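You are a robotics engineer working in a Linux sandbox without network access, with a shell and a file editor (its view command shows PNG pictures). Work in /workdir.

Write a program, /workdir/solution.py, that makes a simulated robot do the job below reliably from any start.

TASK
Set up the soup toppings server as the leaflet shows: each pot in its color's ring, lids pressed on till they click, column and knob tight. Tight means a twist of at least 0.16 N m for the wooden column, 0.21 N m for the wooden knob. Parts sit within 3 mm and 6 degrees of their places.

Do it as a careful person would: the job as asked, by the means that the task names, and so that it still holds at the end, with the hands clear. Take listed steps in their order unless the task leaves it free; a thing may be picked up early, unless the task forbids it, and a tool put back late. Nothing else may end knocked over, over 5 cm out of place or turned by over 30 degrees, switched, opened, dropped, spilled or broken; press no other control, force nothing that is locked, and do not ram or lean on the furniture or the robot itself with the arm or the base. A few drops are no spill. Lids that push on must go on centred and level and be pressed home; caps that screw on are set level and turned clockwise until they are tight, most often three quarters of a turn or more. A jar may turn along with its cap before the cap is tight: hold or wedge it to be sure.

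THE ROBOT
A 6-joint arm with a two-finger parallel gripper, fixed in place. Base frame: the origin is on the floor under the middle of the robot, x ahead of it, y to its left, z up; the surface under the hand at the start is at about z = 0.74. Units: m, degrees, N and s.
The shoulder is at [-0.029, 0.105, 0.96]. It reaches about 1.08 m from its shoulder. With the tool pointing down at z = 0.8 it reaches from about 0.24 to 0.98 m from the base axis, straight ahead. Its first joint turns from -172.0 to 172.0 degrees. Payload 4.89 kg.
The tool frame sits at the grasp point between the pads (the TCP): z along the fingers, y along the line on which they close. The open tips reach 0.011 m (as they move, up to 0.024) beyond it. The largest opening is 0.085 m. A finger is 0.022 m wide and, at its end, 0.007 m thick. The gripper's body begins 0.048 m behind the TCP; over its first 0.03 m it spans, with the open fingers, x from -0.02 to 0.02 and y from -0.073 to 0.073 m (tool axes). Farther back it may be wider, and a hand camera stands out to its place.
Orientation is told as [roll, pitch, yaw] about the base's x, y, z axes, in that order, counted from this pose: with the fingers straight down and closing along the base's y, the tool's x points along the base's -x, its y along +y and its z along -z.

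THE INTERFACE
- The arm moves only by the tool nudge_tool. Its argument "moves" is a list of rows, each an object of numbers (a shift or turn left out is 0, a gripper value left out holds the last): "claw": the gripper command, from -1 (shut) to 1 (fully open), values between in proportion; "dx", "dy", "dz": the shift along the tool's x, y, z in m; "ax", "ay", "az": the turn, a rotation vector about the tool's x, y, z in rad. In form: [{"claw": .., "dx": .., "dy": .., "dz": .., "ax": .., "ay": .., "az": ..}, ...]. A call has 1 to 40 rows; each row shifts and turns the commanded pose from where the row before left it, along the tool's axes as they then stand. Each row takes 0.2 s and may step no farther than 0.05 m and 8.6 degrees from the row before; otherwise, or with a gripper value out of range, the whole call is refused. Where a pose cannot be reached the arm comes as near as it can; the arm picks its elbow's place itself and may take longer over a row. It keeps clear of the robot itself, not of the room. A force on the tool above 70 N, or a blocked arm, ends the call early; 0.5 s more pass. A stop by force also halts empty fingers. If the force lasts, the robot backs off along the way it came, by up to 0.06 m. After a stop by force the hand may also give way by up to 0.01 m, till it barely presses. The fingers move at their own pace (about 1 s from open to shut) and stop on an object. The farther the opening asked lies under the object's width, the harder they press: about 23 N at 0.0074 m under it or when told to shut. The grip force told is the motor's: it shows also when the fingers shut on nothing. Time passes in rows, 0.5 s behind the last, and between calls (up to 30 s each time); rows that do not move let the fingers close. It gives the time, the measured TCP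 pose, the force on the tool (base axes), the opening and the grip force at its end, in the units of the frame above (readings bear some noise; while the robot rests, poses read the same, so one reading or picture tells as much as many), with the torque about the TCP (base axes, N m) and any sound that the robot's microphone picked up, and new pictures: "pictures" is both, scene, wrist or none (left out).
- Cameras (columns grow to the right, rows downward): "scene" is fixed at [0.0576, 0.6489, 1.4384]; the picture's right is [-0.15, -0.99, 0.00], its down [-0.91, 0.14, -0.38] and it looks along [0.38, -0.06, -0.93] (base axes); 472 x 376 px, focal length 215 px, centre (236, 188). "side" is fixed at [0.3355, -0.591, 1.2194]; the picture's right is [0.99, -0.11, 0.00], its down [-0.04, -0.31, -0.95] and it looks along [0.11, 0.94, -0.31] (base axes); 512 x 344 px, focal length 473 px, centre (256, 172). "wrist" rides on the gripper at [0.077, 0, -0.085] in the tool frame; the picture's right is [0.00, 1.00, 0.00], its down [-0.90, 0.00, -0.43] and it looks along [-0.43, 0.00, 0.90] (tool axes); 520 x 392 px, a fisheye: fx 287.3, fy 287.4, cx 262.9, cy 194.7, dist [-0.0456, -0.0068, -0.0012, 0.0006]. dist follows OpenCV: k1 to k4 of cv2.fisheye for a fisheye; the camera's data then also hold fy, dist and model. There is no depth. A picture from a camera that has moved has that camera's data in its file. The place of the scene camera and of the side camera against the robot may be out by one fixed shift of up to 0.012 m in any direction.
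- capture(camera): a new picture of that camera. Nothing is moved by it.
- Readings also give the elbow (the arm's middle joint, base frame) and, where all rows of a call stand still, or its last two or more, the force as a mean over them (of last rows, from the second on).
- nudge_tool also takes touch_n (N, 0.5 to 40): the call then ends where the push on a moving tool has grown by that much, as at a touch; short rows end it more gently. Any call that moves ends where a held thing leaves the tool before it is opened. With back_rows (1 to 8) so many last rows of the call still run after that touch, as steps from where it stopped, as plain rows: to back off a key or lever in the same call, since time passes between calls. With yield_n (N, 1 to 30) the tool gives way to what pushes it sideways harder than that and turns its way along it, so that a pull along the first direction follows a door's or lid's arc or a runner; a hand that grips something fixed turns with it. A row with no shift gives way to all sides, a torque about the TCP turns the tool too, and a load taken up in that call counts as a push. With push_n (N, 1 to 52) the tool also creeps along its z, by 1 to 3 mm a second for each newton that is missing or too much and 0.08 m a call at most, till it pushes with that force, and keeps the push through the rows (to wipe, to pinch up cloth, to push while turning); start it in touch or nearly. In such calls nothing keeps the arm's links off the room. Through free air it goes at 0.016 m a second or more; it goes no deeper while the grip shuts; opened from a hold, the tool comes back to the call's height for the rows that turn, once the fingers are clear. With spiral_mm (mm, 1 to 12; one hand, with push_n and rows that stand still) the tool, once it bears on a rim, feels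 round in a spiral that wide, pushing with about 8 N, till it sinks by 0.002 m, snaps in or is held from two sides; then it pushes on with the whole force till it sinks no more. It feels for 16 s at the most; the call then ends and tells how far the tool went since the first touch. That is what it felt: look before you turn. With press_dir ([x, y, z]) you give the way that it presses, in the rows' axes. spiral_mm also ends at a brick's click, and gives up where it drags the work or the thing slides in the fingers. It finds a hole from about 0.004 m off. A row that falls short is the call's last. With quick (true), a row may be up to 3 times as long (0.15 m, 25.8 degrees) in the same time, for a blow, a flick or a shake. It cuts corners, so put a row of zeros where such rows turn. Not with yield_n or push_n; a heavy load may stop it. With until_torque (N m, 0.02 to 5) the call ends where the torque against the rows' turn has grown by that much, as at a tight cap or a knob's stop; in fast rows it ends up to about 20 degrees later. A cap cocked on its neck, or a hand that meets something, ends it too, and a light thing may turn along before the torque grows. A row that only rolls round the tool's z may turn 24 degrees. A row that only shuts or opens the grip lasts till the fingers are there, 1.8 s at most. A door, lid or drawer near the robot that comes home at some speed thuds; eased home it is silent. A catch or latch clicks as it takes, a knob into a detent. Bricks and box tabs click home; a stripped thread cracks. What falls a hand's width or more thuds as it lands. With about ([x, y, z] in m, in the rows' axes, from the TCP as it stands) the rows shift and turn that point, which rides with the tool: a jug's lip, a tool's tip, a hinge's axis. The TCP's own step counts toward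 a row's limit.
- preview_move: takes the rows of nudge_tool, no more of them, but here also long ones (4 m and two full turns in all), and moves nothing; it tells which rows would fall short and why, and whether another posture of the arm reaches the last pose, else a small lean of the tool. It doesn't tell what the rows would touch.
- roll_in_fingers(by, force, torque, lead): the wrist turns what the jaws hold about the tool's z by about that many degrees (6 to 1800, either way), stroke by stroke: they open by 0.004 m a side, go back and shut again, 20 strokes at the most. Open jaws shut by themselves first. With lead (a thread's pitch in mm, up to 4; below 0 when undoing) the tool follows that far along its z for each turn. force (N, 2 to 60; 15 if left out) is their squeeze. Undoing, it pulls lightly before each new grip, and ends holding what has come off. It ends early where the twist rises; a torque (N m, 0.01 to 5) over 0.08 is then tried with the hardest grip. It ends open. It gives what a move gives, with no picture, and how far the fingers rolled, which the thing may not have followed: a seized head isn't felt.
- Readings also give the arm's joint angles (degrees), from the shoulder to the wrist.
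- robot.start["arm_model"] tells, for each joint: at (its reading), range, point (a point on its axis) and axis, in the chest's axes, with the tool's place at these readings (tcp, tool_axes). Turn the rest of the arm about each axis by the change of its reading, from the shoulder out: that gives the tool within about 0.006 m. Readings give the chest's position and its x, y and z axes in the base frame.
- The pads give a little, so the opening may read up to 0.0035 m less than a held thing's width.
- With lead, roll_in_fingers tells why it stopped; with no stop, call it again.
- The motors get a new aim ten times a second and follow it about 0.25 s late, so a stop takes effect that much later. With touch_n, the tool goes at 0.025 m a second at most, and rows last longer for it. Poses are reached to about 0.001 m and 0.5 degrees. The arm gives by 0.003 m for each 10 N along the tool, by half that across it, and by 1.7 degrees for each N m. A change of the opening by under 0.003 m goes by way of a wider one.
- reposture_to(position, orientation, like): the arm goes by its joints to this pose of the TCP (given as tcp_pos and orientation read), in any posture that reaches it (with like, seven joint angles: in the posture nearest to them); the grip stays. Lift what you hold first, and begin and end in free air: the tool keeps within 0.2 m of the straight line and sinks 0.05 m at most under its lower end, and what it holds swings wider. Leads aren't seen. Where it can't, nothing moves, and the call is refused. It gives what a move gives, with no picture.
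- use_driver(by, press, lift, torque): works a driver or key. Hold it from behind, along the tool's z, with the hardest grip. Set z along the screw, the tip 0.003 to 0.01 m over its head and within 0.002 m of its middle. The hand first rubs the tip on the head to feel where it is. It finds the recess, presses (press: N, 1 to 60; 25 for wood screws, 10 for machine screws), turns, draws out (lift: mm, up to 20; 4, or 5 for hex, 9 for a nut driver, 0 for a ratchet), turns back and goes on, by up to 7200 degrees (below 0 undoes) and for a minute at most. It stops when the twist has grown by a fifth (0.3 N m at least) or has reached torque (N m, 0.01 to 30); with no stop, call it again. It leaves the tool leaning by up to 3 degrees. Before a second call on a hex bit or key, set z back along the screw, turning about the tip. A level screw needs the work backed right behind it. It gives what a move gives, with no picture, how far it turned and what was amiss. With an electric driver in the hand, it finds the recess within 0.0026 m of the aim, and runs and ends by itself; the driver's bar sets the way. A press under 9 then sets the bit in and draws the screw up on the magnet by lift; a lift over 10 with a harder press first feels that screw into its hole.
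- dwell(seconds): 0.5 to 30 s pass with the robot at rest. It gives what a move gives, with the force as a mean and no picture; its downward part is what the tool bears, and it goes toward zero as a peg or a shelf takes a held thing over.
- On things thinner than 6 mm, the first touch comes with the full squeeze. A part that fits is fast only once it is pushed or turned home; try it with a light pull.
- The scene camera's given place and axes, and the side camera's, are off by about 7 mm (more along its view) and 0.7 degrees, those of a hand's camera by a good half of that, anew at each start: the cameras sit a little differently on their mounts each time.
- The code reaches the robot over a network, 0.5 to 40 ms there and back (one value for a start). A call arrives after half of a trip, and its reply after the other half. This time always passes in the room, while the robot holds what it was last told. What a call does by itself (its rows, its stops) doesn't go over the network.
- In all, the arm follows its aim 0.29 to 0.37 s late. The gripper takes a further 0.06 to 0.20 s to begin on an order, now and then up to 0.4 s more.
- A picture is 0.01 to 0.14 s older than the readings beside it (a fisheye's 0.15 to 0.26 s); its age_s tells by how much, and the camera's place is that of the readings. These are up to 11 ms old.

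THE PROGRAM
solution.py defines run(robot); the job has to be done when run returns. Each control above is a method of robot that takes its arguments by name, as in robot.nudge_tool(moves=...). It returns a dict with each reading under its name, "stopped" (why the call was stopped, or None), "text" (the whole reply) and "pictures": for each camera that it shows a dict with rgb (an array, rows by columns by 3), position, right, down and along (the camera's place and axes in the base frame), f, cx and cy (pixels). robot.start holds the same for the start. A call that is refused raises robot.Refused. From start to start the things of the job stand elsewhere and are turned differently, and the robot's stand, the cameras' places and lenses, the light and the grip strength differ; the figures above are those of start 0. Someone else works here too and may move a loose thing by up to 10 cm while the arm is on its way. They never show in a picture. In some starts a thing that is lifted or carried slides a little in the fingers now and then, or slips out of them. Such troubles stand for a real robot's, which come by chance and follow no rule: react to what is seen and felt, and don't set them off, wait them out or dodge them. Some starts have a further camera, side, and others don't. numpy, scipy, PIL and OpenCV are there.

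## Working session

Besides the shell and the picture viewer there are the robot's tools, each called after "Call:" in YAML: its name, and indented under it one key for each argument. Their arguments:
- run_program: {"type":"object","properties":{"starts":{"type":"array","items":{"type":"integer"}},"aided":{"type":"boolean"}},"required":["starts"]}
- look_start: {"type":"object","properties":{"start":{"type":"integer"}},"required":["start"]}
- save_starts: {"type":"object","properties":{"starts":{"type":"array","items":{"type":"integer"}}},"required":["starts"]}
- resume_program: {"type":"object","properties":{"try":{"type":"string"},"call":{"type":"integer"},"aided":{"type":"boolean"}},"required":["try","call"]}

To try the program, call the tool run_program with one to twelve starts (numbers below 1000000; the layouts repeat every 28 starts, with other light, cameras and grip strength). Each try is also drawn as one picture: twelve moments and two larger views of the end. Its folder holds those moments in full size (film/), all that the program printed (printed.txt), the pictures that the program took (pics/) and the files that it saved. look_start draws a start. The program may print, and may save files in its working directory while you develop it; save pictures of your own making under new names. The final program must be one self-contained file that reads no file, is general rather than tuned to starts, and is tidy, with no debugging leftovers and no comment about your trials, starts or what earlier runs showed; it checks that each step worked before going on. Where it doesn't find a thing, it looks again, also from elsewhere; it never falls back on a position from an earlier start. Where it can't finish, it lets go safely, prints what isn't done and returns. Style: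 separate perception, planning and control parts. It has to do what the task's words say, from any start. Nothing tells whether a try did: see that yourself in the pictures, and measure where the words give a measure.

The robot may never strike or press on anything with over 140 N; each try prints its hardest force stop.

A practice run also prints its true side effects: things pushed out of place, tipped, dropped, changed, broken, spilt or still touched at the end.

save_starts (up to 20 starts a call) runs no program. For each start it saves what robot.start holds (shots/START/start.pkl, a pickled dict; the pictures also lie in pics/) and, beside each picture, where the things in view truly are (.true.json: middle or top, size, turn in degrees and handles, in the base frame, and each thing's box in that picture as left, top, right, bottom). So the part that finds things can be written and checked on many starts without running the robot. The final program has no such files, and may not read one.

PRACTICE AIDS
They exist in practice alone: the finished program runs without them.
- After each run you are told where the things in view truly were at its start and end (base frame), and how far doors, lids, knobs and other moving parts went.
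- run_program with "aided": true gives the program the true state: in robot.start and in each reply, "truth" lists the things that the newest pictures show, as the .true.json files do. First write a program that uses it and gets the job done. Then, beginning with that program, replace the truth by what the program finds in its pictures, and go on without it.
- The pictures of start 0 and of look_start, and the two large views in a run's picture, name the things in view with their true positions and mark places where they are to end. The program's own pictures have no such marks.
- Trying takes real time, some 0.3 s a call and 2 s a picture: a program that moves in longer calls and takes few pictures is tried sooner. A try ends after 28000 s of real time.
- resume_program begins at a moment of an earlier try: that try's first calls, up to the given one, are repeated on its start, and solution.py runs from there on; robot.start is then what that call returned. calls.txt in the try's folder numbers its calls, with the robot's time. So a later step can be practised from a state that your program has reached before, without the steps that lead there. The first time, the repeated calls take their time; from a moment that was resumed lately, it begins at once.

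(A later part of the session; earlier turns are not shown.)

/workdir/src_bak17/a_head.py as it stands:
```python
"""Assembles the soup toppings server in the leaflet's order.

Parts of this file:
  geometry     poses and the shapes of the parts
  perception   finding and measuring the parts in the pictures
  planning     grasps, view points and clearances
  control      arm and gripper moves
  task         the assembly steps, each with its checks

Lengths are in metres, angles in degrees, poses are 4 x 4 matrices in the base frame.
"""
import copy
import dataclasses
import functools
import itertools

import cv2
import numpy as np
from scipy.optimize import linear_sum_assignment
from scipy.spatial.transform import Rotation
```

View /workdir/v/v1.png

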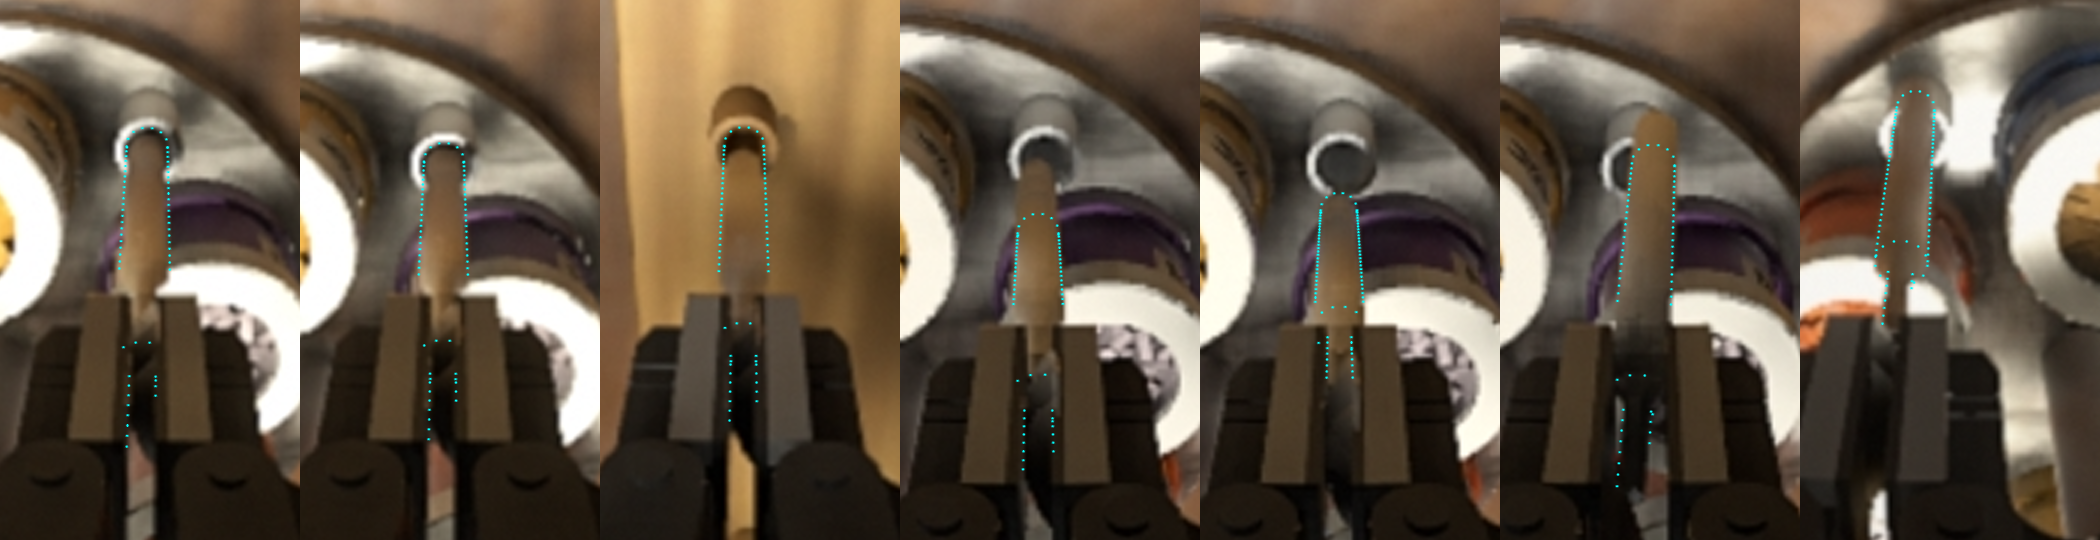

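```bash
cd /workdir; wc -l src/*.py; cat src/m_task.py
```

```text
    22 src/a_head.py
   224 src/b_geometry.py
   177 src/c_parts.py
   254 src/d_camera.py
   662 src/e_find.py
   141 src/f_fallen.py
    81 src/g_kinematics.py
   354 src/h_planner.py
   114 src/i_control.py
   205 src/k_lookout.py
   484 src/m_task.py
  2718 total


# ======================================================================================
# Task: handling the parts
# ======================================================================================

# Where a part is tried, one place after the other, if it does not go in at once; in units of its play.
SEARCH_PATTERN = [np.zeros(3)] + [r * heading(a) for r, first in ((1, 0), (2, 30))
                                  for a in first + np.array([0, 180, 60, 240, 120, 300])]


class Fitter(Lookout):
    """Takes a part, sets it in its place, and makes sure that it sits there."""

    ATTEMPTS = 6

    def install(self, part, seat_in_server):
        """Brings the part to its seat, which is given in the server's frame."""
        for _ in range(self.ATTEMPTS):
            try:
                turned = self.pick_up(part, self.scene.server @ seat_in_server)
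                if not self.set_in(seat_in_server @ turned):
                    print(f"The {part.name} does not go in; taking it anew.")
                    self.put_aside()
                elif (part.kind == "lid" and self.arm.snapped) or self.check_seated(part):
                    return
                else:
                    print(f"The {part.name} does not sit right; taking it again.")
            except Dropped:
                print(f"The {part.name} slipped out of the fingers; looking for it.")
                self.find_dropped(part, self.scene.server @ seat_in_server)
        raise Trouble(f"the {part.name} does not stay in its place")

    def find_dropped(self, part, seat):
        """Finds the part that has left the fingers; it may have come down on its seat, or back into its holder."""
        last, holders = place_of(self.arm.pose @ self.hold), self.scene.holders
        way_back = place_of(part.pose) - last
        self.note_hold()
        self.arm.set_opening(HANDLING[part.kind].release)
        self.withdraw()
        if flat_distance(last, place_of(seat)) < 0.01:
            part.pose = raised(seat, HANDLING[part.kind].thread)
            if self.check_seated(part):
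                part.placed = False
                return
        if part.kind == "spoon" and holders and flat_distance(last, place_of(holders[-1])) < 0.03:
            part.pose, part.in_holder = holders.pop(), True
        else:
            # The hand has gone on a little since the part fell.
            part.pose = shift(*last[:2], self.scene.table)
            self.search(part, last + unit(way_back) * min(np.linalg.norm(way_back), 0.05))

    def pick_up(self, part, seat):
        """Takes the part so that it can go to its seat; returns how it will be turned there.

        Where no grip does that, the part is first stood or laid on a clearing, or else drawn into the open.
        """
        searched, futile = False, []
        for _ in range(8):
            shunned = []
            grip = self.take(part, seat, "seat", shunned)
            if grip:
                return grip.turn
            if not self.move_to_clearing(part, shunned):
                if searched and not self.drag(part, futile):
                    break
                self.search(part, part.middle)
                searched = True
        raise Trouble(f"the {part.name} cannot be gripped where it is")

    def move_to_clearing(self, part, shunned):
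        """Stands the part on a clearing, or else lays it there; returns whether it could be gripped for that."""
        for purpose in ("stand", "lay"):
            clearing = self.planner.choose_clearing(part, purpose)
            grip = self.take(part, clearing, purpose, shunned)
            if grip:
                self.set_down(clearing, grip.turn)
                return True
        return False

    def drag(self, part, futile):
        """Draws the part along under the shut fingertips; returns whether there was a way to."""
        arm, plan = self.arm, None if part.in_holder else self.planner.choose_drag(part, futile)
        if plan is None:
            return False
        tool, way = plan
        futile.append(way)
        self.travel(tool @ shift(z=-STANDOFF), 0.0)
        if not arm.move(raised(tool, 0.008), step=0.005, touch_n=3):
            arm.slide(-(tool[2, 3] - self.scene.table) * UP, touch_n=2)
        press = dict(push_n=4, press_dir=(-arm.pose[2, :3]).tolist())
        arm.run_rows([{} for _ in range(5)], **press)
        arm.slide(way, step=0.003, touch_n=10, **press)
        arm.slide(0.004 * UP)
        self.withdraw()
        part.pose = moved(part.pose, way)
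        return True

    def take(self, part, seat, purpose, shunned):
        """Grips and lifts the part; returns the grip, or None if none suits the seat or gets a hold.

        The tool poses at which the fingers get no hold are added to shunned.
        """
        misses = 0
        for _ in range(self.ATTEMPTS):
            grip = self.planner.choose_grip(part, seat, self.arm.pose, shunned, purpose)
            if grip and not self.inspect(part, grip):
                print(f"The {part.name} is not where it was; looking for it.")
                self.search(part, part.middle)
                continue
            grip = self.planner.choose_grip(part, seat, self.arm.pose, shunned, purpose)
            if not grip:
                break
            if self.grasp(part, part.pose @ grip.tool, grip.opening):
                self.note_taken(part, grip)
                if not (purpose == "seat" and self.is_on_thread(seat)):
                    self.arm.move(raised(self.arm.pose, LIFT), step=0.012)
                return grip
            shunned.append(part.pose @ grip.tool)
            misses += 1
            if misses == 2:
                break
        return None

    def inspect(self, part, grip):
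        """Measures the part from close by, on the way to the grip; returns whether it is still there."""
        if part.kind == "spoon" and not (part.in_holder or part.lying or part.perched):
            return self.check_spoon(part)
        approach = part.pose @ grip.tool @ shift(z=-STANDOFF)
        if part.kind == "spoon" or part.lying or part.perched or angle_between(approach[:3, 2], -UP) > 52:
            views = self.close_views(part)
        else:
            poses = self.planner.beside(approach, grip.opening, self.arm.pose), approach
            wide = max(grip.opening, 0.06)
            views = [self.look_from(pose, wide if self.planner.is_free(pose, wide) else grip.opening)
                     for pose in poses if pose is not None]
        return self.confirm(part, views)

    def grasp(self, part, tool, opening):
        """Goes down to the tool pose and shuts the fingers; returns whether they hold the part."""
        arm, approach = self.arm, tool @ shift(z=-STANDOFF)
        self.travel(approach, opening)
        if not arm.move(tool @ shift(z=-0.005), step=0.005, touch_n=3):
            arm.settle(tool, within=0.0009, touch_n=4)
        if np.linalg.norm(place_of(arm.pose) - place_of(tool)) < (0.004 if part.lying else 0.0022):
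            # A lying spoon is so thin that the fingertips must go right down to what it lies on.
            if part.lying and part.kind == "spoon" and arm.slide(-0.004 * UP, step=0.001, touch_n=2):
                arm.slide(0.001 * UP)
            if -0.004 < arm.set_opening(0) - HANDLING[part.kind].width < 0.003:
                return True
            arm.set_opening(opening)
        arm.move(approach, step=0.015)
        return False

    def note_taken(self, part, grip):
        """Notes how the part sits in the fingers, which have centred it."""
        off = apply(inverse(self.arm.pose), place_of(part.pose @ grip.tool))
        self.note_hold(part, moved(inverse(grip.tool), off * (1, 0, 1)))
        self.scene.vacate(part)

    def is_on_thread(self, seat):
        """Whether the held part is one that screws on, and stands on its stud."""
        handling = HANDLING[self.held.kind]
        near = flat_distance(place_of(self.arm.pose @ self.hold), place_of(seat)) < 0.005
        return handling.tight > 0 and near and self.gap_over(seat) < handling.entry

    def hover(self, seat, height):
        """Brings the held part over the seat and measures how it sits in the fingers; returns the view."""
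        view = self.look_from(raised(seat, height) @ inverse(self.hold))
        if self.held.kind != "spoon":
            self.hold = measure_hold(self.held, self.hold, view)
        return view

    def gap_over(self, seat):
        return (self.arm.pose @ self.hold)[2, 3] - seat[2, 3]

    def sink(self, seat, force=3.0):
        """Lowers the held part till it meets something; returns how far over the seat it then is."""
        self.arm.slide(-(max(self.gap_over(seat), 0) + 0.002 + 0.0004 * force) * UP, touch_n=force)
        return self.gap_over(seat)

    def aim_at(self, seat, height):
        self.arm.settle(raised(seat, height) @ inverse(self.hold), point=place_of(self.hold), touch_n=5)

    def set_down(self, clearing, turned):
        """Sets the held part down on a free place, turned as given; an upright spoon goes into a holder."""
        part, place = self.held, clearing @ turned
        self.hover(place, HANDLING[part.kind].entry + HOVER)
        if part.kind == "spoon" and tilt_of(place) < 45:
            if not self.insert(place):
                raise Trouble("the spoon does not go into a holder")
            self.scene.holders = [pose for pose in self.scene.holders if pose is not clearing]
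            part.in_holder = True
        else:
            self.aim_at(place, 0.005)
            self.sink(place)
        self.let_go(place)
        if part.lying:
            part.pose = clearing
            self.search(part, place_of(clearing))

    def put_aside(self):
        """Sets the held part down on a free place."""
        clearing = self.planner.choose_clearing(self.held)
        turned = self.planner.choose_turn(self.held, self.hold, raised(clearing, 0.01))
        if turned is None:
            raise Trouble(f"there is no place to set the {self.held.name} down")
        self.set_down(clearing, turned)

    def let_go(self, pose):
        """Opens the fingers and draws the hand back; the part is left at the given pose."""
        part = self.held
        part.pose = pose
        self.note_hold()
        self.arm.set_opening(HANDLING[part.kind].release)
        self.withdraw()

    def withdraw(self):
        clear = self.arm.pose @ shift(z=-STANDOFF)
        if self.arm.move(clear, step=0.018):
            self.arm.move(clear, step=0.018)

    def set_in(self, seat_in_server):
        """Sets the held part into its seat, fastens it as it needs, and lets go; returns whether it went in."""
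        part, handling = self.held, HANDLING[self.held.kind]
        if not (self.is_on_thread(self.scene.server @ seat_in_server) or self.bring_in(seat_in_server)):
            return False
        seat = part.pose = self.scene.server @ seat_in_server
        if handling.tight:
            self.screw_down(seat)
        if part.kind == "lid" and not self.arm.snapped:
            self.sink(seat, force=12.0)
        self.let_go(seat)
        if part.kind == "lid":
            self.press_home(part)
        part.placed = True
        return True

    def bring_in(self, seat_in_server):
        """Takes the held part to its seat, wherever the server now stands, and into it; returns whether it is in."""
        height = HANDLING[self.held.kind].entry + HOVER
        for _ in range(2):
            if not self.check_server(self.hover(self.scene.server @ seat_in_server, height)):
                self.hover(self.scene.server @ seat_in_server, height)
            if self.insert(self.scene.server @ seat_in_server):
                return True
            self.arm.move(raised(self.arm.pose, HOVER), step=0.012)
        return False

    def insert(self, seat):
        """Lowers the held part into its seat, feeling for the way in; returns whether it got there."""
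        arm, handling = self.arm, HANDLING[self.held.kind]
        arm.sounds = ""
        for offset in SEARCH_PATTERN:
            self.aim_at(moved(seat, handling.play * offset), handling.entry + 0.003)
            unloaded = arm.force()
            gap = self.sink(seat)
            if gap > handling.entry - 0.0025 and handling.tight:
                arm.run_rows([{}, {}, {}], push_n=8, spiral_mm=3)
                gap = self.gap_over(seat)
                if gap > handling.entry - 0.0025 and self.thread_holds(unloaded):
                    return True
            if gap < handling.entry - 0.0025:
                break
        else:
            return False
        for _ in range(6):
            if gap < handling.thread + 0.0013 or arm.snapped:
                break
            aside = (arm.force() - unloaded) * (1, 1, 0)
            arm.slide(0.0003 * aside * min(1.0, 3.0 / np.linalg.norm(aside)) + 0.0005 * UP)
            gap = self.sink(seat)
        return gap < handling.thread + 0.003 or arm.snapped or handling.tight > 0 or self.is_well_in(seat)

    def is_well_in(self, seat):
        """Whether the held part, which has met something early, is so far in that it may be let go."""
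        entry = HANDLING[self.held.kind].entry
        if self.held.kind == "spoon":
            return self.gap_over(seat) < entry - 0.006
        self.hold = measure_hold(self.held, self.hold, self.arm.view())
        pose = self.arm.pose @ self.hold
        return (self.gap_over(seat) < entry - 0.0025 and tilt_of(pose) < 6
                and flat_distance(place_of(pose), place_of(seat)) < 0.003)

    def thread_holds(self, unloaded):
        """Whether the thread has taken the part that is pressed onto it; that is tried with a light pull."""
        self.arm.slide(0.005 * UP, step=0.001)
        if (self.arm.force() - unloaded)[2] > -4:
            return False
        self.arm.slide(-0.003 * UP, step=0.001)
        return True

    def press_home(self, lid):
        """Unless the lid has clicked, presses it with both fingertips on its rim till it does."""
        arm, opening = self.arm, 0.04
        tips = shift(z=lid.shape.height) @ POINTING_DOWN @ shift(z=-fingertip_reach(opening))
        tools = [tool for tool in lid.pose @ TURNS @ tips if arm.kinematics.reaches(raised(tool, 0.03))]
        nearest = sorted(tools, key=lambda tool: abs(arm.kinematics.roll(tool) - arm.kinematics.roll(arm.pose)))
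        for tool, force in zip(nearest[::12], (25, 32, 38)):
            if arm.snapped:
                return
            self.travel(raised(tool, 0.03), opening)
            arm.settle(raised(tool, 0.013), within=0.001)
            arm.slide(-(0.016 + 0.0004 * force) * UP, touch_n=force)
            self.withdraw()
        if not arm.snapped:
            print("A lid was pressed hard but no click was heard.")

    def check_seated(self, part):
        """Whether pictures show the part on its seat; if it sits higher or aslant, its pose is the measured one."""
        if part.kind == "spoon":
            part.placed = self.check_spoon(part)
            return part.placed
        seat, others = part.pose, self.scene.solids(part)
        part.views = [self.arm.view()]
        for stops in ([(40, -10, 0, 0.24)], [(-40, -10, 0, 0.24)], []):
            pose, match = measure_seated(part, seat, part.views, others)
            off = place_of(pose) - place_of(seat)
            print("SEATED", part.name, np.round(off * 1000, 1), round(match, 2))
            upright = part.kind != "pot" or not part.strayed or roughness(pose, part.views[:1], []) >= ROUGH
            if upright and match > LOOKS[part.kind].match and np.hypot(*off[:2]) < 0.0028 and off[2] < 0.0018:
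                return True
            part.views += self.look_at(part.middle, stops)
        seen = measure(part, part.views, self.scene, part)
        if seen.lowest > seat[2, 3] - 0.003:
            part.pose = seen.pose
        part.placed = False
        return False

    def regrip(self, part, angle):
        """Takes the standing part anew, upright, so that the hand can roll by as much of the angle as may be."""
        arm = self.arm
        tool = self.planner.choose_stroke(part, angle)
        arm.set_opening(HANDLING[part.kind].width + 0.014)
        arm.roll(arm.kinematics.roll(tool) - arm.kinematics.roll(arm.pose))
        arm.settle(tool, within=0.0005)
        unloaded = arm.twist(2)
        if abs(arm.set_opening(0) - HANDLING[part.kind].width) > 0.004:
            raise Trouble(f"the fingers get no hold on the {part.name}")
        self.hold = inverse(arm.pose) @ part.pose
        return unloaded

    def screw_down(self, seat):
        """Turns the held part down its thread, stroke by stroke, and then tight."""
        arm, part, handling = self.arm, self.held, HANDLING[self.held.kind]
        turned, stops = 0.0, 0
        for stroke in range(14):
            part.pose = raised(seat, max(handling.thread - turned / 360 * THREAD_PITCH, 0))
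            if stroke or angle_between(arm.pose[:3, 2], -UP) > 2:
                self.regrip(part, 360)
                arm.slide(-THREAD_PITCH * UP)
            before = arm.kinematics.roll(arm.pose)
            stops = stops + 1 if arm.roll(self.planner.roll_room(part, arm.pose, 360), until_torque=0.1) else 0
            turned += arm.kinematics.roll(arm.pose) - before
            if stops > (0 if turned > 0.5 * 360 * handling.thread / THREAD_PITCH else 2):
                part.pose = seat
                if self.tighten(part):
                    return
        raise Trouble(f"the {part.name} does not get tight")

    def tighten(self, part):
        """Twists in small steps till the wrist feels well over the twist that makes the part tight."""
        arm, tight = self.arm, HANDLING[part.kind].tight
        unloaded, twists, most = self.regrip(part, 180), [0.0, 0.0], 0.0
        arm.roll(90, pace=3, until_torque=tight)
        while most < 1.6 * tight and len(twists) < 32:
            arm.roll(2.5)
            twists.append(arm.twist(1) - unloaded)
            most = max(most, np.mean(twists[-3:]))
        print("TIGHT", part.name, round(most, 3), round(unloaded, 3), np.round(twists[2:], 2))
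        print(f"The {part.name} took a twist of {most:.2f} N m.")
        return most > tight + 0.05

    def label_error(self, pot, ring):
        """Measures where the pot stands in its ring; returns by how much its label is turned from the leaflet's way."""
        seat, others = self.scene.server @ ring, self.scene.solids(pot)
        ahead = yaw_of(seat) + 90 - self.bearing_of(pot.middle)
        for asides in ((-55, 55), (180,), (0,)):
            yaws = sorted((wrap(ahead + aside) for aside in asides), key=abs)
            pot.views += self.look_at(pot.middle, [(yaw, -15, 0, 0.2) for yaw in yaws])
            pose, _ = measure_seated(pot, seat, pot.views, others, rise=0.0)
            offset = place_of(pose) - place_of(seat)
            pot.pose = moved(seat, offset * min(0.7, RING_PLAY / (np.linalg.norm(offset) + 1e-9)))
            pose, margin = read_label(pot, pot.views, others)
            if margin > 3:
                break
        print("LABEL", pot.name, round(wrap(yaw_of(pose) - yaw_of(seat)), 1), round(margin, 1), len(pot.views), np.round(offset * 1000, 1))
        pot.views = []
        return wrap(yaw_of(pose) - yaw_of(seat)) if margin > 1 else 0.0

    def face_label_ahead(self, pot, ring):
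        """Turns a pot in its ring till its label faces the way that the leaflet shows."""
        handling = HANDLING[pot.kind]
        for _ in range(4):
            error = self.label_error(pot, ring)
            if abs(error) < 3.5:
                return
            tool = self.planner.choose_stroke(pot, error)
            if self.grasp(pot, tool, handling.width + np.mean(handling.spare)):
                self.arm.roll(self.planner.roll_room(pot, tool, error), pace=10)
                self.arm.set_opening(handling.release)
                self.withdraw()
            if not self.check_seated(pot):
                self.install(pot, ring)


# ======================================================================================
# Task: the leaflet's steps
# ======================================================================================

class Assembly(Fitter):
    """The steps of the leaflet, in its order."""

    def easiest(self, kind, seat_of):
        """Of the loose parts of this kind, the one that can be gripped best."""
        def cost(part):
            grip = self.planner.choose_grip(part, self.scene.server @ seat_of(part), self.arm.pose)
            return grip.cost if grip else np.inf

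        self.need_all(kind)
        return min(self.scene.loose(kind), key=cost)

    def set_pots(self):
        def ring_of(pot):
            return RING_PLACES[list(HUES).index(pot.colour)]

        for _ in range(COUNTS["pot"]):
            pot = self.easiest("pot", ring_of)
            self.install(pot, ring_of(pot))
            self.face_label_ahead(pot, ring_of(pot))

    def press_on_lids(self):
        for pot in self.scene.all_of("pot"):
            seat = inverse(self.scene.server) @ raised(pot.pose, LID_SEAT)
            self.install(self.easiest("lid", lambda _: seat), seat)

    def stack(self, kind):
        self.need_all(kind)
        self.install(self.scene.all_of(kind)[0], shift(z=STACK_SEATS[kind]))

    def set_spoons(self):
        for socket in SOCKET_PLACES:
            spoon = self.easiest("spoon", lambda _: socket)
            for _ in range(3):
                self.install(spoon, socket)
                if abs(wrap(yaw_of(spoon.pose) - yaw_of(self.scene.server))) < 5:
                    break

    def steps(self):
        return [("finding the parts", self.survey),
                ("the pots in their rings", self.set_pots),
                ("the lids on the pots", self.press_on_lids),
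                ("the column", lambda: self.stack("column")),
                ("the dish", lambda: self.stack("dish")),
                ("the knob", lambda: self.stack("knob")),
                ("the spoons in their sockets", self.set_spoons)]

    def stand_clear(self):
        """Sets down whatever is in the hand, and takes the hand up and away from the server."""
        try:
            if self.held and not self.is_on_thread(self.held.pose):
                self.put_aside()
        except Trouble:
            self.arm.carrying = False
            self.sink(shift(z=self.scene.table))
        if self.held:
            self.let_go(self.arm.pose @ self.hold)
        self.travel(self.high_pose(0.42, self.bearing_of(place_of(self.scene.server))))


def run(robot):
    job = Assembly(Arm(robot))
    steps = job.steps()
    for done, (name, step) in enumerate(steps):
        try:
            step()
        except (Trouble, robot.Refused) as trouble:
            print(f"Stopped: {trouble}. Not done: {', '.join(name for name, _ in steps[done:])}.")
            break
        print(f"Done: {name}.")
    try:
        job.stand_clear()
    except (Trouble, robot.Refused) as trouble:
        print(f"The hand could not be taken clear: {trouble}.")
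```

```bash
cd /workdir; cat src/a_head.py src/b_geometry.py src/c_parts.py
```

```text
"""Assembles the soup toppings server in the leaflet's order.

Parts of this file:
  geometry     poses, the shapes of the parts, and what is known of the scene
  perception   finding and measuring the things in the pictures
  planning     reach, grips, view points and routes
  control      arm and gripper moves
  task         looking round, handling the parts, and the leaflet's steps, each with its checks

Lengths are in metres, angles in degrees, poses are 4 x 4 matrices in the base frame.
"""
import copy
import dataclasses
import functools
import itertools

import cv2
import numpy as np
from scipy.ndimage import minimum_filter
from scipy.optimize import linear_sum_assignment
from scipy.spatial.transform import Rotation


# ======================================================================================
# Geometry
# ======================================================================================

UP = np.array([0.0, 0.0, 1.0])


def unit(v):
    v = np.asarray(v, float)
    return v / np.maximum(np.linalg.norm(v, axis=-1, keepdims=True), 1e-12)


def wrap(angle, period=360.0):
    return (angle + period / 2) % period - period / 2


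def heading(angle):
    return np.array([np.cos(np.radians(angle)), np.sin(np.radians(angle)), 0.0])


def bearing(v):
    return float(np.degrees(np.arctan2(v[1], v[0])))


def angle_between(a, b):
    return float(np.degrees(np.arccos(np.clip(unit(a) @ unit(b), -1, 1))))


def frame(position=(0, 0, 0), axes=None):
    pose = np.eye(4)
    pose[:3, 3] = position
    if axes is not None:
        pose[:3, :3] = axes
    return pose


def shift(x=0.0, y=0.0, z=0.0):
    return frame((x, y, z))


def turn(axis, angle):
    return frame(axes=Rotation.from_euler(axis, angle, degrees=True).as_matrix())


def swing(a, b):
    """The smallest rotation matrix that takes direction a to direction b."""
    return Rotation.from_rotvec(unit(np.cross(a, b)) * np.radians(angle_between(a, b))).as_matrix()


def along(position, axis):
    """A pose with its z along the axis and its y level."""
    return frame(position) @ turn("z", bearing(axis)) @ turn("y", angle_between(axis, UP))


def inverse(pose):
    return frame(-pose[:3, :3].T @ pose[:3, 3], pose[:3, :3].T)


def apply(pose, points):
    return np.asarray(points, float) @ pose[:3, :3].T + pose[:3, 3]


def place_of(pose):
    return pose[:3, 3].copy()


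def tilt_of(pose):
    return angle_between(pose[:3, 2], UP)


def lean_of(pose):
    """How far the pose's z is from the vertical, either way up."""
    return abs(wrap(tilt_of(pose), 180))


def yaw_of(pose):
    return bearing(pose[:3, 0])


def moved(pose, offset):
    """The pose shifted along the base's axes."""
    return frame(pose[:3, 3] + offset, pose[:3, :3])


def raised(poses, height):
    return shift(z=height) @ poses


def flat_distance(a, b):
    return float(np.hypot(*(np.asarray(a)[:2] - np.asarray(b)[:2])))


def circle(radius, height=0.0, count=24):
    angles = np.linspace(0, 2 * np.pi, count, endpoint=False)
    return np.c_[radius * np.cos(angles), radius * np.sin(angles), np.full(count, height)]


class Shape:
    """A solid of revolution, given by its outline (radius, height) in millimetres.

    rims are the outline's corners that show as circles; sides are the outline's
    segments that show as silhouettes. Both default to all of them. A shape that is
    not opaque only bounds a slimmer thing beyond its last side, and is taken to hide nothing.
    """

    CELL = 0.00025
    MARGIN = 0.1

    def __init__(self, outline, rims=None, sides=None, opaque=True):
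        self.outline, self.opaque = np.array(outline, float) / 1000, opaque
        count = len(outline)
        self.rims = [i for i in range(count) if outline[i][0] > 0] if rims is None else rims
        rising = [i for i in range(count - 1) if outline[i + 1][1] > outline[i][1] and outline[i][0] > 0]
        self.sides = rising if sides is None else sides
        self.radius, self.height = self.outline.max(axis=0)
        self.foot = self.outline[:, 1].min()
        self.hull = np.concatenate([circle(r, h, 16) for r, h in self.outline])
        self.core = self.hull if opaque else self.hull[:16 * (max(self.sides) + 2)]
        cells = (self.outline - (0, self.foot - self.MARGIN)) / self.CELL
        air = np.ones((cells.max(axis=0) + self.MARGIN / self.CELL)[::-1].astype(int), np.uint8)
        cv2.fillPoly(air, [np.round(cells * 16).astype(np.int32)], 0, shift=4)
        self.field = cv2.distanceTransform(air, cv2.DIST_L2, cv2.DIST_MASK_PRECISE) * self.CELL

    @property
    def overturned(self):
        """The solid's pose when it is turned upside down in its own place."""
        return shift(z=self.height + self.foot) @ turn("x", 180)

    @property
    def stubby(self):
        return self.height < 4 * self.radius

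    @functools.cache
    def skin(self, spacing):
        """Points all over the solid's surface; one that is not opaque counts as no thicker than at its foot."""
        corners = np.minimum(self.outline, (self.radius if self.opaque else self.outline[1, 0], np.inf))
        return np.concatenate([circle(r, h, int(2 * np.pi * r / spacing) + 1)
                               for a, b in zip(corners, np.roll(corners, -1, axis=0)) if a[0] + b[0] > 0
                               for r, h in np.linspace(a, b, int(np.linalg.norm(b - a) / spacing) + 1, endpoint=False)])

    def distance(self, points):
        """How far points in the solid's own frame are from it: 0 inside, MARGIN or more if far."""
        r = (np.hypot(points[..., 0], points[..., 1]) / self.CELL + 0.5).astype(int)
        h = ((points[..., 2] - self.foot + self.MARGIN) / self.CELL + 0.5).astype(int)
        rows, cols = self.field.shape
        return self.field[np.clip(h, 0, rows - 1), np.minimum(r, cols - 1)]

    def hides(self, points, eye):
        """Which points the solid hides from the eye (all in the solid's own frame)."""
        rays = unit(eye - points)
        middle = np.array([0, 0, (self.height + self.foot) / 2])
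        reach = np.hypot(self.radius, self.height - middle[2])
        ahead = np.sum((middle - points) * rays, axis=1)
        half = np.sqrt(np.maximum(reach ** 2 - np.sum((middle - points) ** 2, axis=1) + ahead ** 2, 0))
        near = (half > 0) & (ahead + half > 0) & self.opaque
        start = np.maximum(ahead - half, 0)[near, None]
        steps = start + ((ahead + half)[near, None] - start) * np.linspace(0, 1, 48) ** 1.4
        hidden = np.zeros(len(points), bool)
        hidden[near] = self.distance(points[near, None] + steps[..., None] * rays[near, None]).min(axis=1) == 0
        return hidden

    def edges(self, eye, spacing):
        """Points on the edges as seen from the eye, with their tangents and outward directions."""
        found = [np.zeros((3, 0, 3))]
        for i in self.rims:
            r, h = self.outline[i]
            a = np.linspace(0, 2 * np.pi, max(12, int(2 * np.pi * r / spacing)), endpoint=False)
            radial = np.c_[np.cos(a), np.sin(a), 0 * a]
            before = unit(self.outline[i] - self.outline[i - 1])
            after = unit(self.outline[(i + 1) % len(self.outline)] - self.outline[i])
            out_h, out_r = unit(before + after) * (-1, 1)
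            found.append((r * radial + h * UP, np.cross(UP, radial), out_r * radial + abs(out_h) * UP))
        for i in self.sides:
            (r0, h0), (r1, h1) = self.outline[i], self.outline[i + 1]
            slope = (r1 - r0) / (h1 - h0)
            cosine = (r0 + slope * (eye[2] - h0)) / max(np.hypot(eye[0], eye[1]), 1e-9)
            count = int(np.hypot(r1 - r0, h1 - h0) / spacing)
            if abs(cosine) > 0.95 or count < 1:
                continue
            h = h0 + (h1 - h0) * (np.arange(count)[:, None] + 0.5) / count
            for sign in (-1, 1):
                radial = heading(bearing(eye) + sign * np.degrees(np.arccos(cosine)))
                ones = np.ones((count, 1))
                found.append(((r0 + slope * (h - h0)) * radial + h * UP,
                              ones * unit(slope * radial + UP), ones * unit(radial - slope * UP)))
        return [np.concatenate(column) for column in zip(*found)]


class Bowl:
    """Half an ellipsoid that is open toward -y. Like a Shape it gives its edges, but it hides nothing."""

    def __init__(self, centre, radii):
        self.centre, self.radii = np.array(centre) / 1000, np.array(radii) / 1000

    @staticmethod
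    def hides(points, _eye):
        return np.zeros(len(points), bool)

    def edges(self, eye, spacing):
        eye = (eye - self.centre) / self.radii
        ring = circle(1.0, count=int(2 * np.pi * self.radii.max() / spacing))
        back, rim = ring @ swing(UP, eye).T, ring[:, [0, 2, 1]]
        back, rim = back[back[:, 1] > 0], rim[(rim @ eye > 0) | (eye[1] < 0)]
        points, tangents = np.r_[back, rim], np.r_[np.cross(eye, back), np.cross((0, 1, 0), rim)]
        return points * self.radii + self.centre, unit(tangents * self.radii), points


def lying_stance(shape, yaw):
    """The pose of a solid that lies with its middle at the origin and its top toward the yaw."""
    return turn("z", yaw) @ turn("y", 90) @ shift(z=-shape.height / 2)


def tube(inner, outer, height, **options):
    return Shape([(inner, 0), (outer, 0), (outer, height), (inner, height)], **options)


def body_of(shape):
    """A body is a list of shapes, each with its pose in the body."""
    return [(shape, np.eye(4))]


def solids_of(body, pose):
    return [(shape, pose @ local) for shape, local in body]


# ======================================================================================
# The parts and the scene
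# ======================================================================================

# The server's frame lies in the middle of its top, with x toward the yellow ring.
# In the leaflet the pots' labels face its -y, and the spoons' bowls spread along its x.
TABLE_GUESS = 0.74
TABLE_DEPTH, TABLE_WIDTH = 0.80, 1.32
WALL_GAP = 0.05    # walls may stand this near the table's back and sides
BOARD = 0.008
SLAB_HEIGHT = 0.022
SLAB = Shape([(0, -22), (113, -22), (113, -1), (112.2, 0), (0, 0)], rims=[3], sides=[])
STUD = Shape([(0, 0), (2.5, 0), (2.5, 10), (0, 10)], rims=[], sides=[])
RING = tube(26, 29.3, 10)
SOCKET = tube(6.2, 8.5, 28, rims=[2, 3])
RING_PLACES = [shift(*0.0732 * heading(60 * i)) for i in range(6)]
SOCKET_PLACES = [shift(*0.0982 * heading(90 + 120 * i)) for i in range(3)]
SERVER = body_of(SLAB) + body_of(STUD) + [(RING, p) for p in RING_PLACES] + [(SOCKET, p) for p in SOCKET_PLACES]
HUES = {"yellow": 42, "green": 112, "red": 359, "blue": 216, "orange": 22, "purple": 288}

# Each part's frame lies in the middle of its foot.
SHAPES = {
    "pot": Shape([(0, 0), (25, 0), (24.9, 46.2), (22.6, 47.5), (22.6, 42), (0, 42)], rims=[1, 2, 3], sides=[1]),
    "lid": Shape([(26, 0), (29.3, 0), (29.3, 1), (29.3, 9), (28.5, 9.7), (17.5, 9.7), (17.5, 8), (26, 8)],
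                 rims=[2, 4, 5], sides=[2]),
    "column": Shape([(0, 0), (12, 0), (12, 105), (2.5, 105), (2.5, 121), (0, 121)], rims=[1, 2, 4]),
    "dish": Shape([(3.3, 0), (34, 0), (50.2, 22), (46, 22), (30, 4), (3.3, 4)], rims=[2, 5], sides=[]),
    "knob": Shape([(0, 0), (9, 0), (9, 20), (14, 27), (14, 41), (9, 46), (0, 46)], rims=[1, 3, 4, 5]),
    "spoon": Shape([(0, 0), (4.4, 0), (4.4, 66), (2, 68), (2, 84), (11.5, 93), (11.5, 106), (0, 115)],
                   rims=[1], sides=[1, 3], opaque=False),
}
# Seen from above, a spoon that lies shows its bowl's full width.
FLAT_SPOON = Shape([(0, 0), (4.4, 0), (4.4, 66), (2, 68), (2, 85), (6.3, 88), (9.3, 93), (10.6, 98), (10.6, 103),
                    (9.3, 108), (6.3, 112.5), (0, 115.3)], rims=[1], sides=[1, 3, 4, 5, 6, 7, 8, 9, 10], opaque=False)
COUNTS = {"pot": 6, "lid": 6, "dish": 1, "column": 1, "spoon": 3, "knob": 1}
RING_PLAY = 0.001
LID_SEAT = 0.0402
STACK_SEATS = {"column": 0.0, "dish": 0.105, "knob": 0.109}
THREAD_PITCH = 0.001
HOLDER = tube(6.3, 8.8, 28, rims=[1, 2, 3], sides=[1])
LABEL_ARC = 118.0
BOWL = Bowl((0, -2.3, 100.3), (11, 4.1, 15))

# The leaflet's frame lies in the middle of its lower edge, with x pointing behind it.
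LEAFLET_WIDTH, LEAFLET_LENGTH = 0.42, 0.305
LEAFLET_SLOPE = turn("y", 29.0)[:3, 2]


@dataclasses.dataclass(eq=False)
class Part:
    kind: str
    pose: np.ndarray
    colour: str = ""
    tints: np.ndarray = None    # how well a pot matched each colour when it was first seen
    views: list = dataclasses.field(default_factory=list)
    match: float = 0.0
    in_holder: bool = False
    placed: bool = False
    strayed: bool = False    # it has been found elsewhere, and may be either way up
    perched: bool = False    # it rests on or against another thing, at any slant

    @property
    def name(self):
        return f"{self.colour} {self.kind}".strip()

    @property
    def shape(self):
        return SHAPES[self.kind]

    @property
    def body(self):
        if self.kind == "spoon" and (self.lying or self.perched):
            return body_of(FLAT_SPOON)
        return body_of(self.shape) + (body_of(HOLDER) if self.in_holder else [])

    @property
    def middle(self):
        return apply(self.pose, self.shape.height / 2 * UP)

    @property
    def lowest(self):
        return apply(self.pose, self.shape.core)[:, 2].min()

    @property
    def lying(self):
        return lean_of(self.pose) > 45

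    @property
    def upside_down(self):
        return tilt_of(self.pose) > 135


@dataclasses.dataclass
class Scene:
    """What is known of the things on the table."""
    server: np.ndarray
    leaflet: np.ndarray = None
    parts: list = dataclasses.field(default_factory=list)
    holders: list = dataclasses.field(default_factory=list)      # where spoons have been taken from
    clearings: list = dataclasses.field(default_factory=list)    # where broad parts have stood level
    table_top: np.ndarray = None

    @property
    def table(self):
        return self.server[2, 3] - SLAB_HEIGHT

    def all_of(self, kind):
        return [part for part in self.parts if part.kind == kind]

    def loose(self, kind):
        return [part for part in self.all_of(kind) if not part.placed]

    def missing(self):
        """How many parts of each kind are not yet known."""
        counts = {kind: count - len(self.all_of(kind)) for kind, count in COUNTS.items()}
        return {kind: count for kind, count in counts.items() if count}

    def move_server(self, pose):
        for part in self.parts:
            if part.placed:
                part.pose = pose @ inverse(self.server) @ part.pose
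        self.server = pose

    def vacate(self, part):
        """Notes that the part is gone from its place, which is now free."""
        if part.in_holder:
            self.holders.append(part.pose)
        elif part.shape.radius > 0.02 and lean_of(part.pose) < 1 and part.lowest < self.table + BOARD + 0.002:
            self.clearings.append(shift(*part.pose[:2, 3], part.lowest))
        part.in_holder, part.placed, part.perched, part.views = False, False, False, []

    def solids(self, without=None):
        found = solids_of(SERVER, self.server)
        for part in self.parts:
            if part is not without:
                found += solids_of(part.body, part.pose)
        return found + [(HOLDER, pose) for pose in self.holders]

    def distance(self, points, without=None):
        """How far points are from the nearest known thing."""
        gaps = [shape.distance(apply(inverse(pose), points)) for shape, pose in self.solids(without)]
        return np.min(gaps + [self.leaflet_distance(points)], axis=0)

    def edge_distance(self, points, front=False):
        """How far points are inside the table's back and side edges and, if asked, its front edge."""
        if self.table_top is None:
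            return np.full(points.shape[:-1], np.inf)
        x, y, _ = np.moveaxis(apply(inverse(self.table_top), points), -1, 0)
        return np.minimum(TABLE_DEPTH / 2 - (np.abs(x) if front else x), TABLE_WIDTH / 2 - np.abs(y))

    def leaflet_distance(self, points):
        """How far points are from the leaflet, which stands like a tent."""
        if self.leaflet is None:
            return np.full(points.shape[:-1], np.inf)
        x, y, z = np.moveaxis(apply(inverse(self.leaflet), points), -1, 0)
        back, _, top = LEAFLET_LENGTH * LEAFLET_SLOPE
        face = (np.abs(x - back) - back) * LEAFLET_SLOPE[2] + z * LEAFLET_SLOPE[0]
        return np.hypot(np.maximum(np.maximum(face, z - top), 0), np.maximum(np.abs(y) - LEAFLET_WIDTH / 2, 0))


def fingertip_reach(opening):
    """How far the fingertips stand beyond the TCP; they advance as the linkage closes."""
    return float(np.interp(opening, [0, 0.024, 0.049, 0.058, 0.07, 0.085],
                           [0.0243, 0.0240, 0.0212, 0.0193, 0.0162, 0.0108]))


def gripper_boxes(opening):
    """Boxes (low corner, high corner) in the tool frame that cover what the gripper hides."""
    half, tip = opening / 2, fingertip_reach(opening)
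    boxes = [((-0.038, -0.04, -0.14), (0.038, 0.04, -0.095)), ((-0.021, -0.073, -0.095), (0.021, 0.073, -0.05))]
    for y0, y1, x, z0, z1 in ((half + 0.0005, half + 0.009, 0.012, tip - 0.04, tip + 0.001),
                              (half + 0.002, half + 0.016, 0.012, tip - 0.04, tip - 0.006),
                              (half * 0.7, half + 0.033, 0.017, -0.06, tip - 0.038)):
        boxes += [((-x, y0, z0), (x, y1, z1)), ((-x, -y1, z0), (x, -y0, z1))]
    return np.array(boxes)
```

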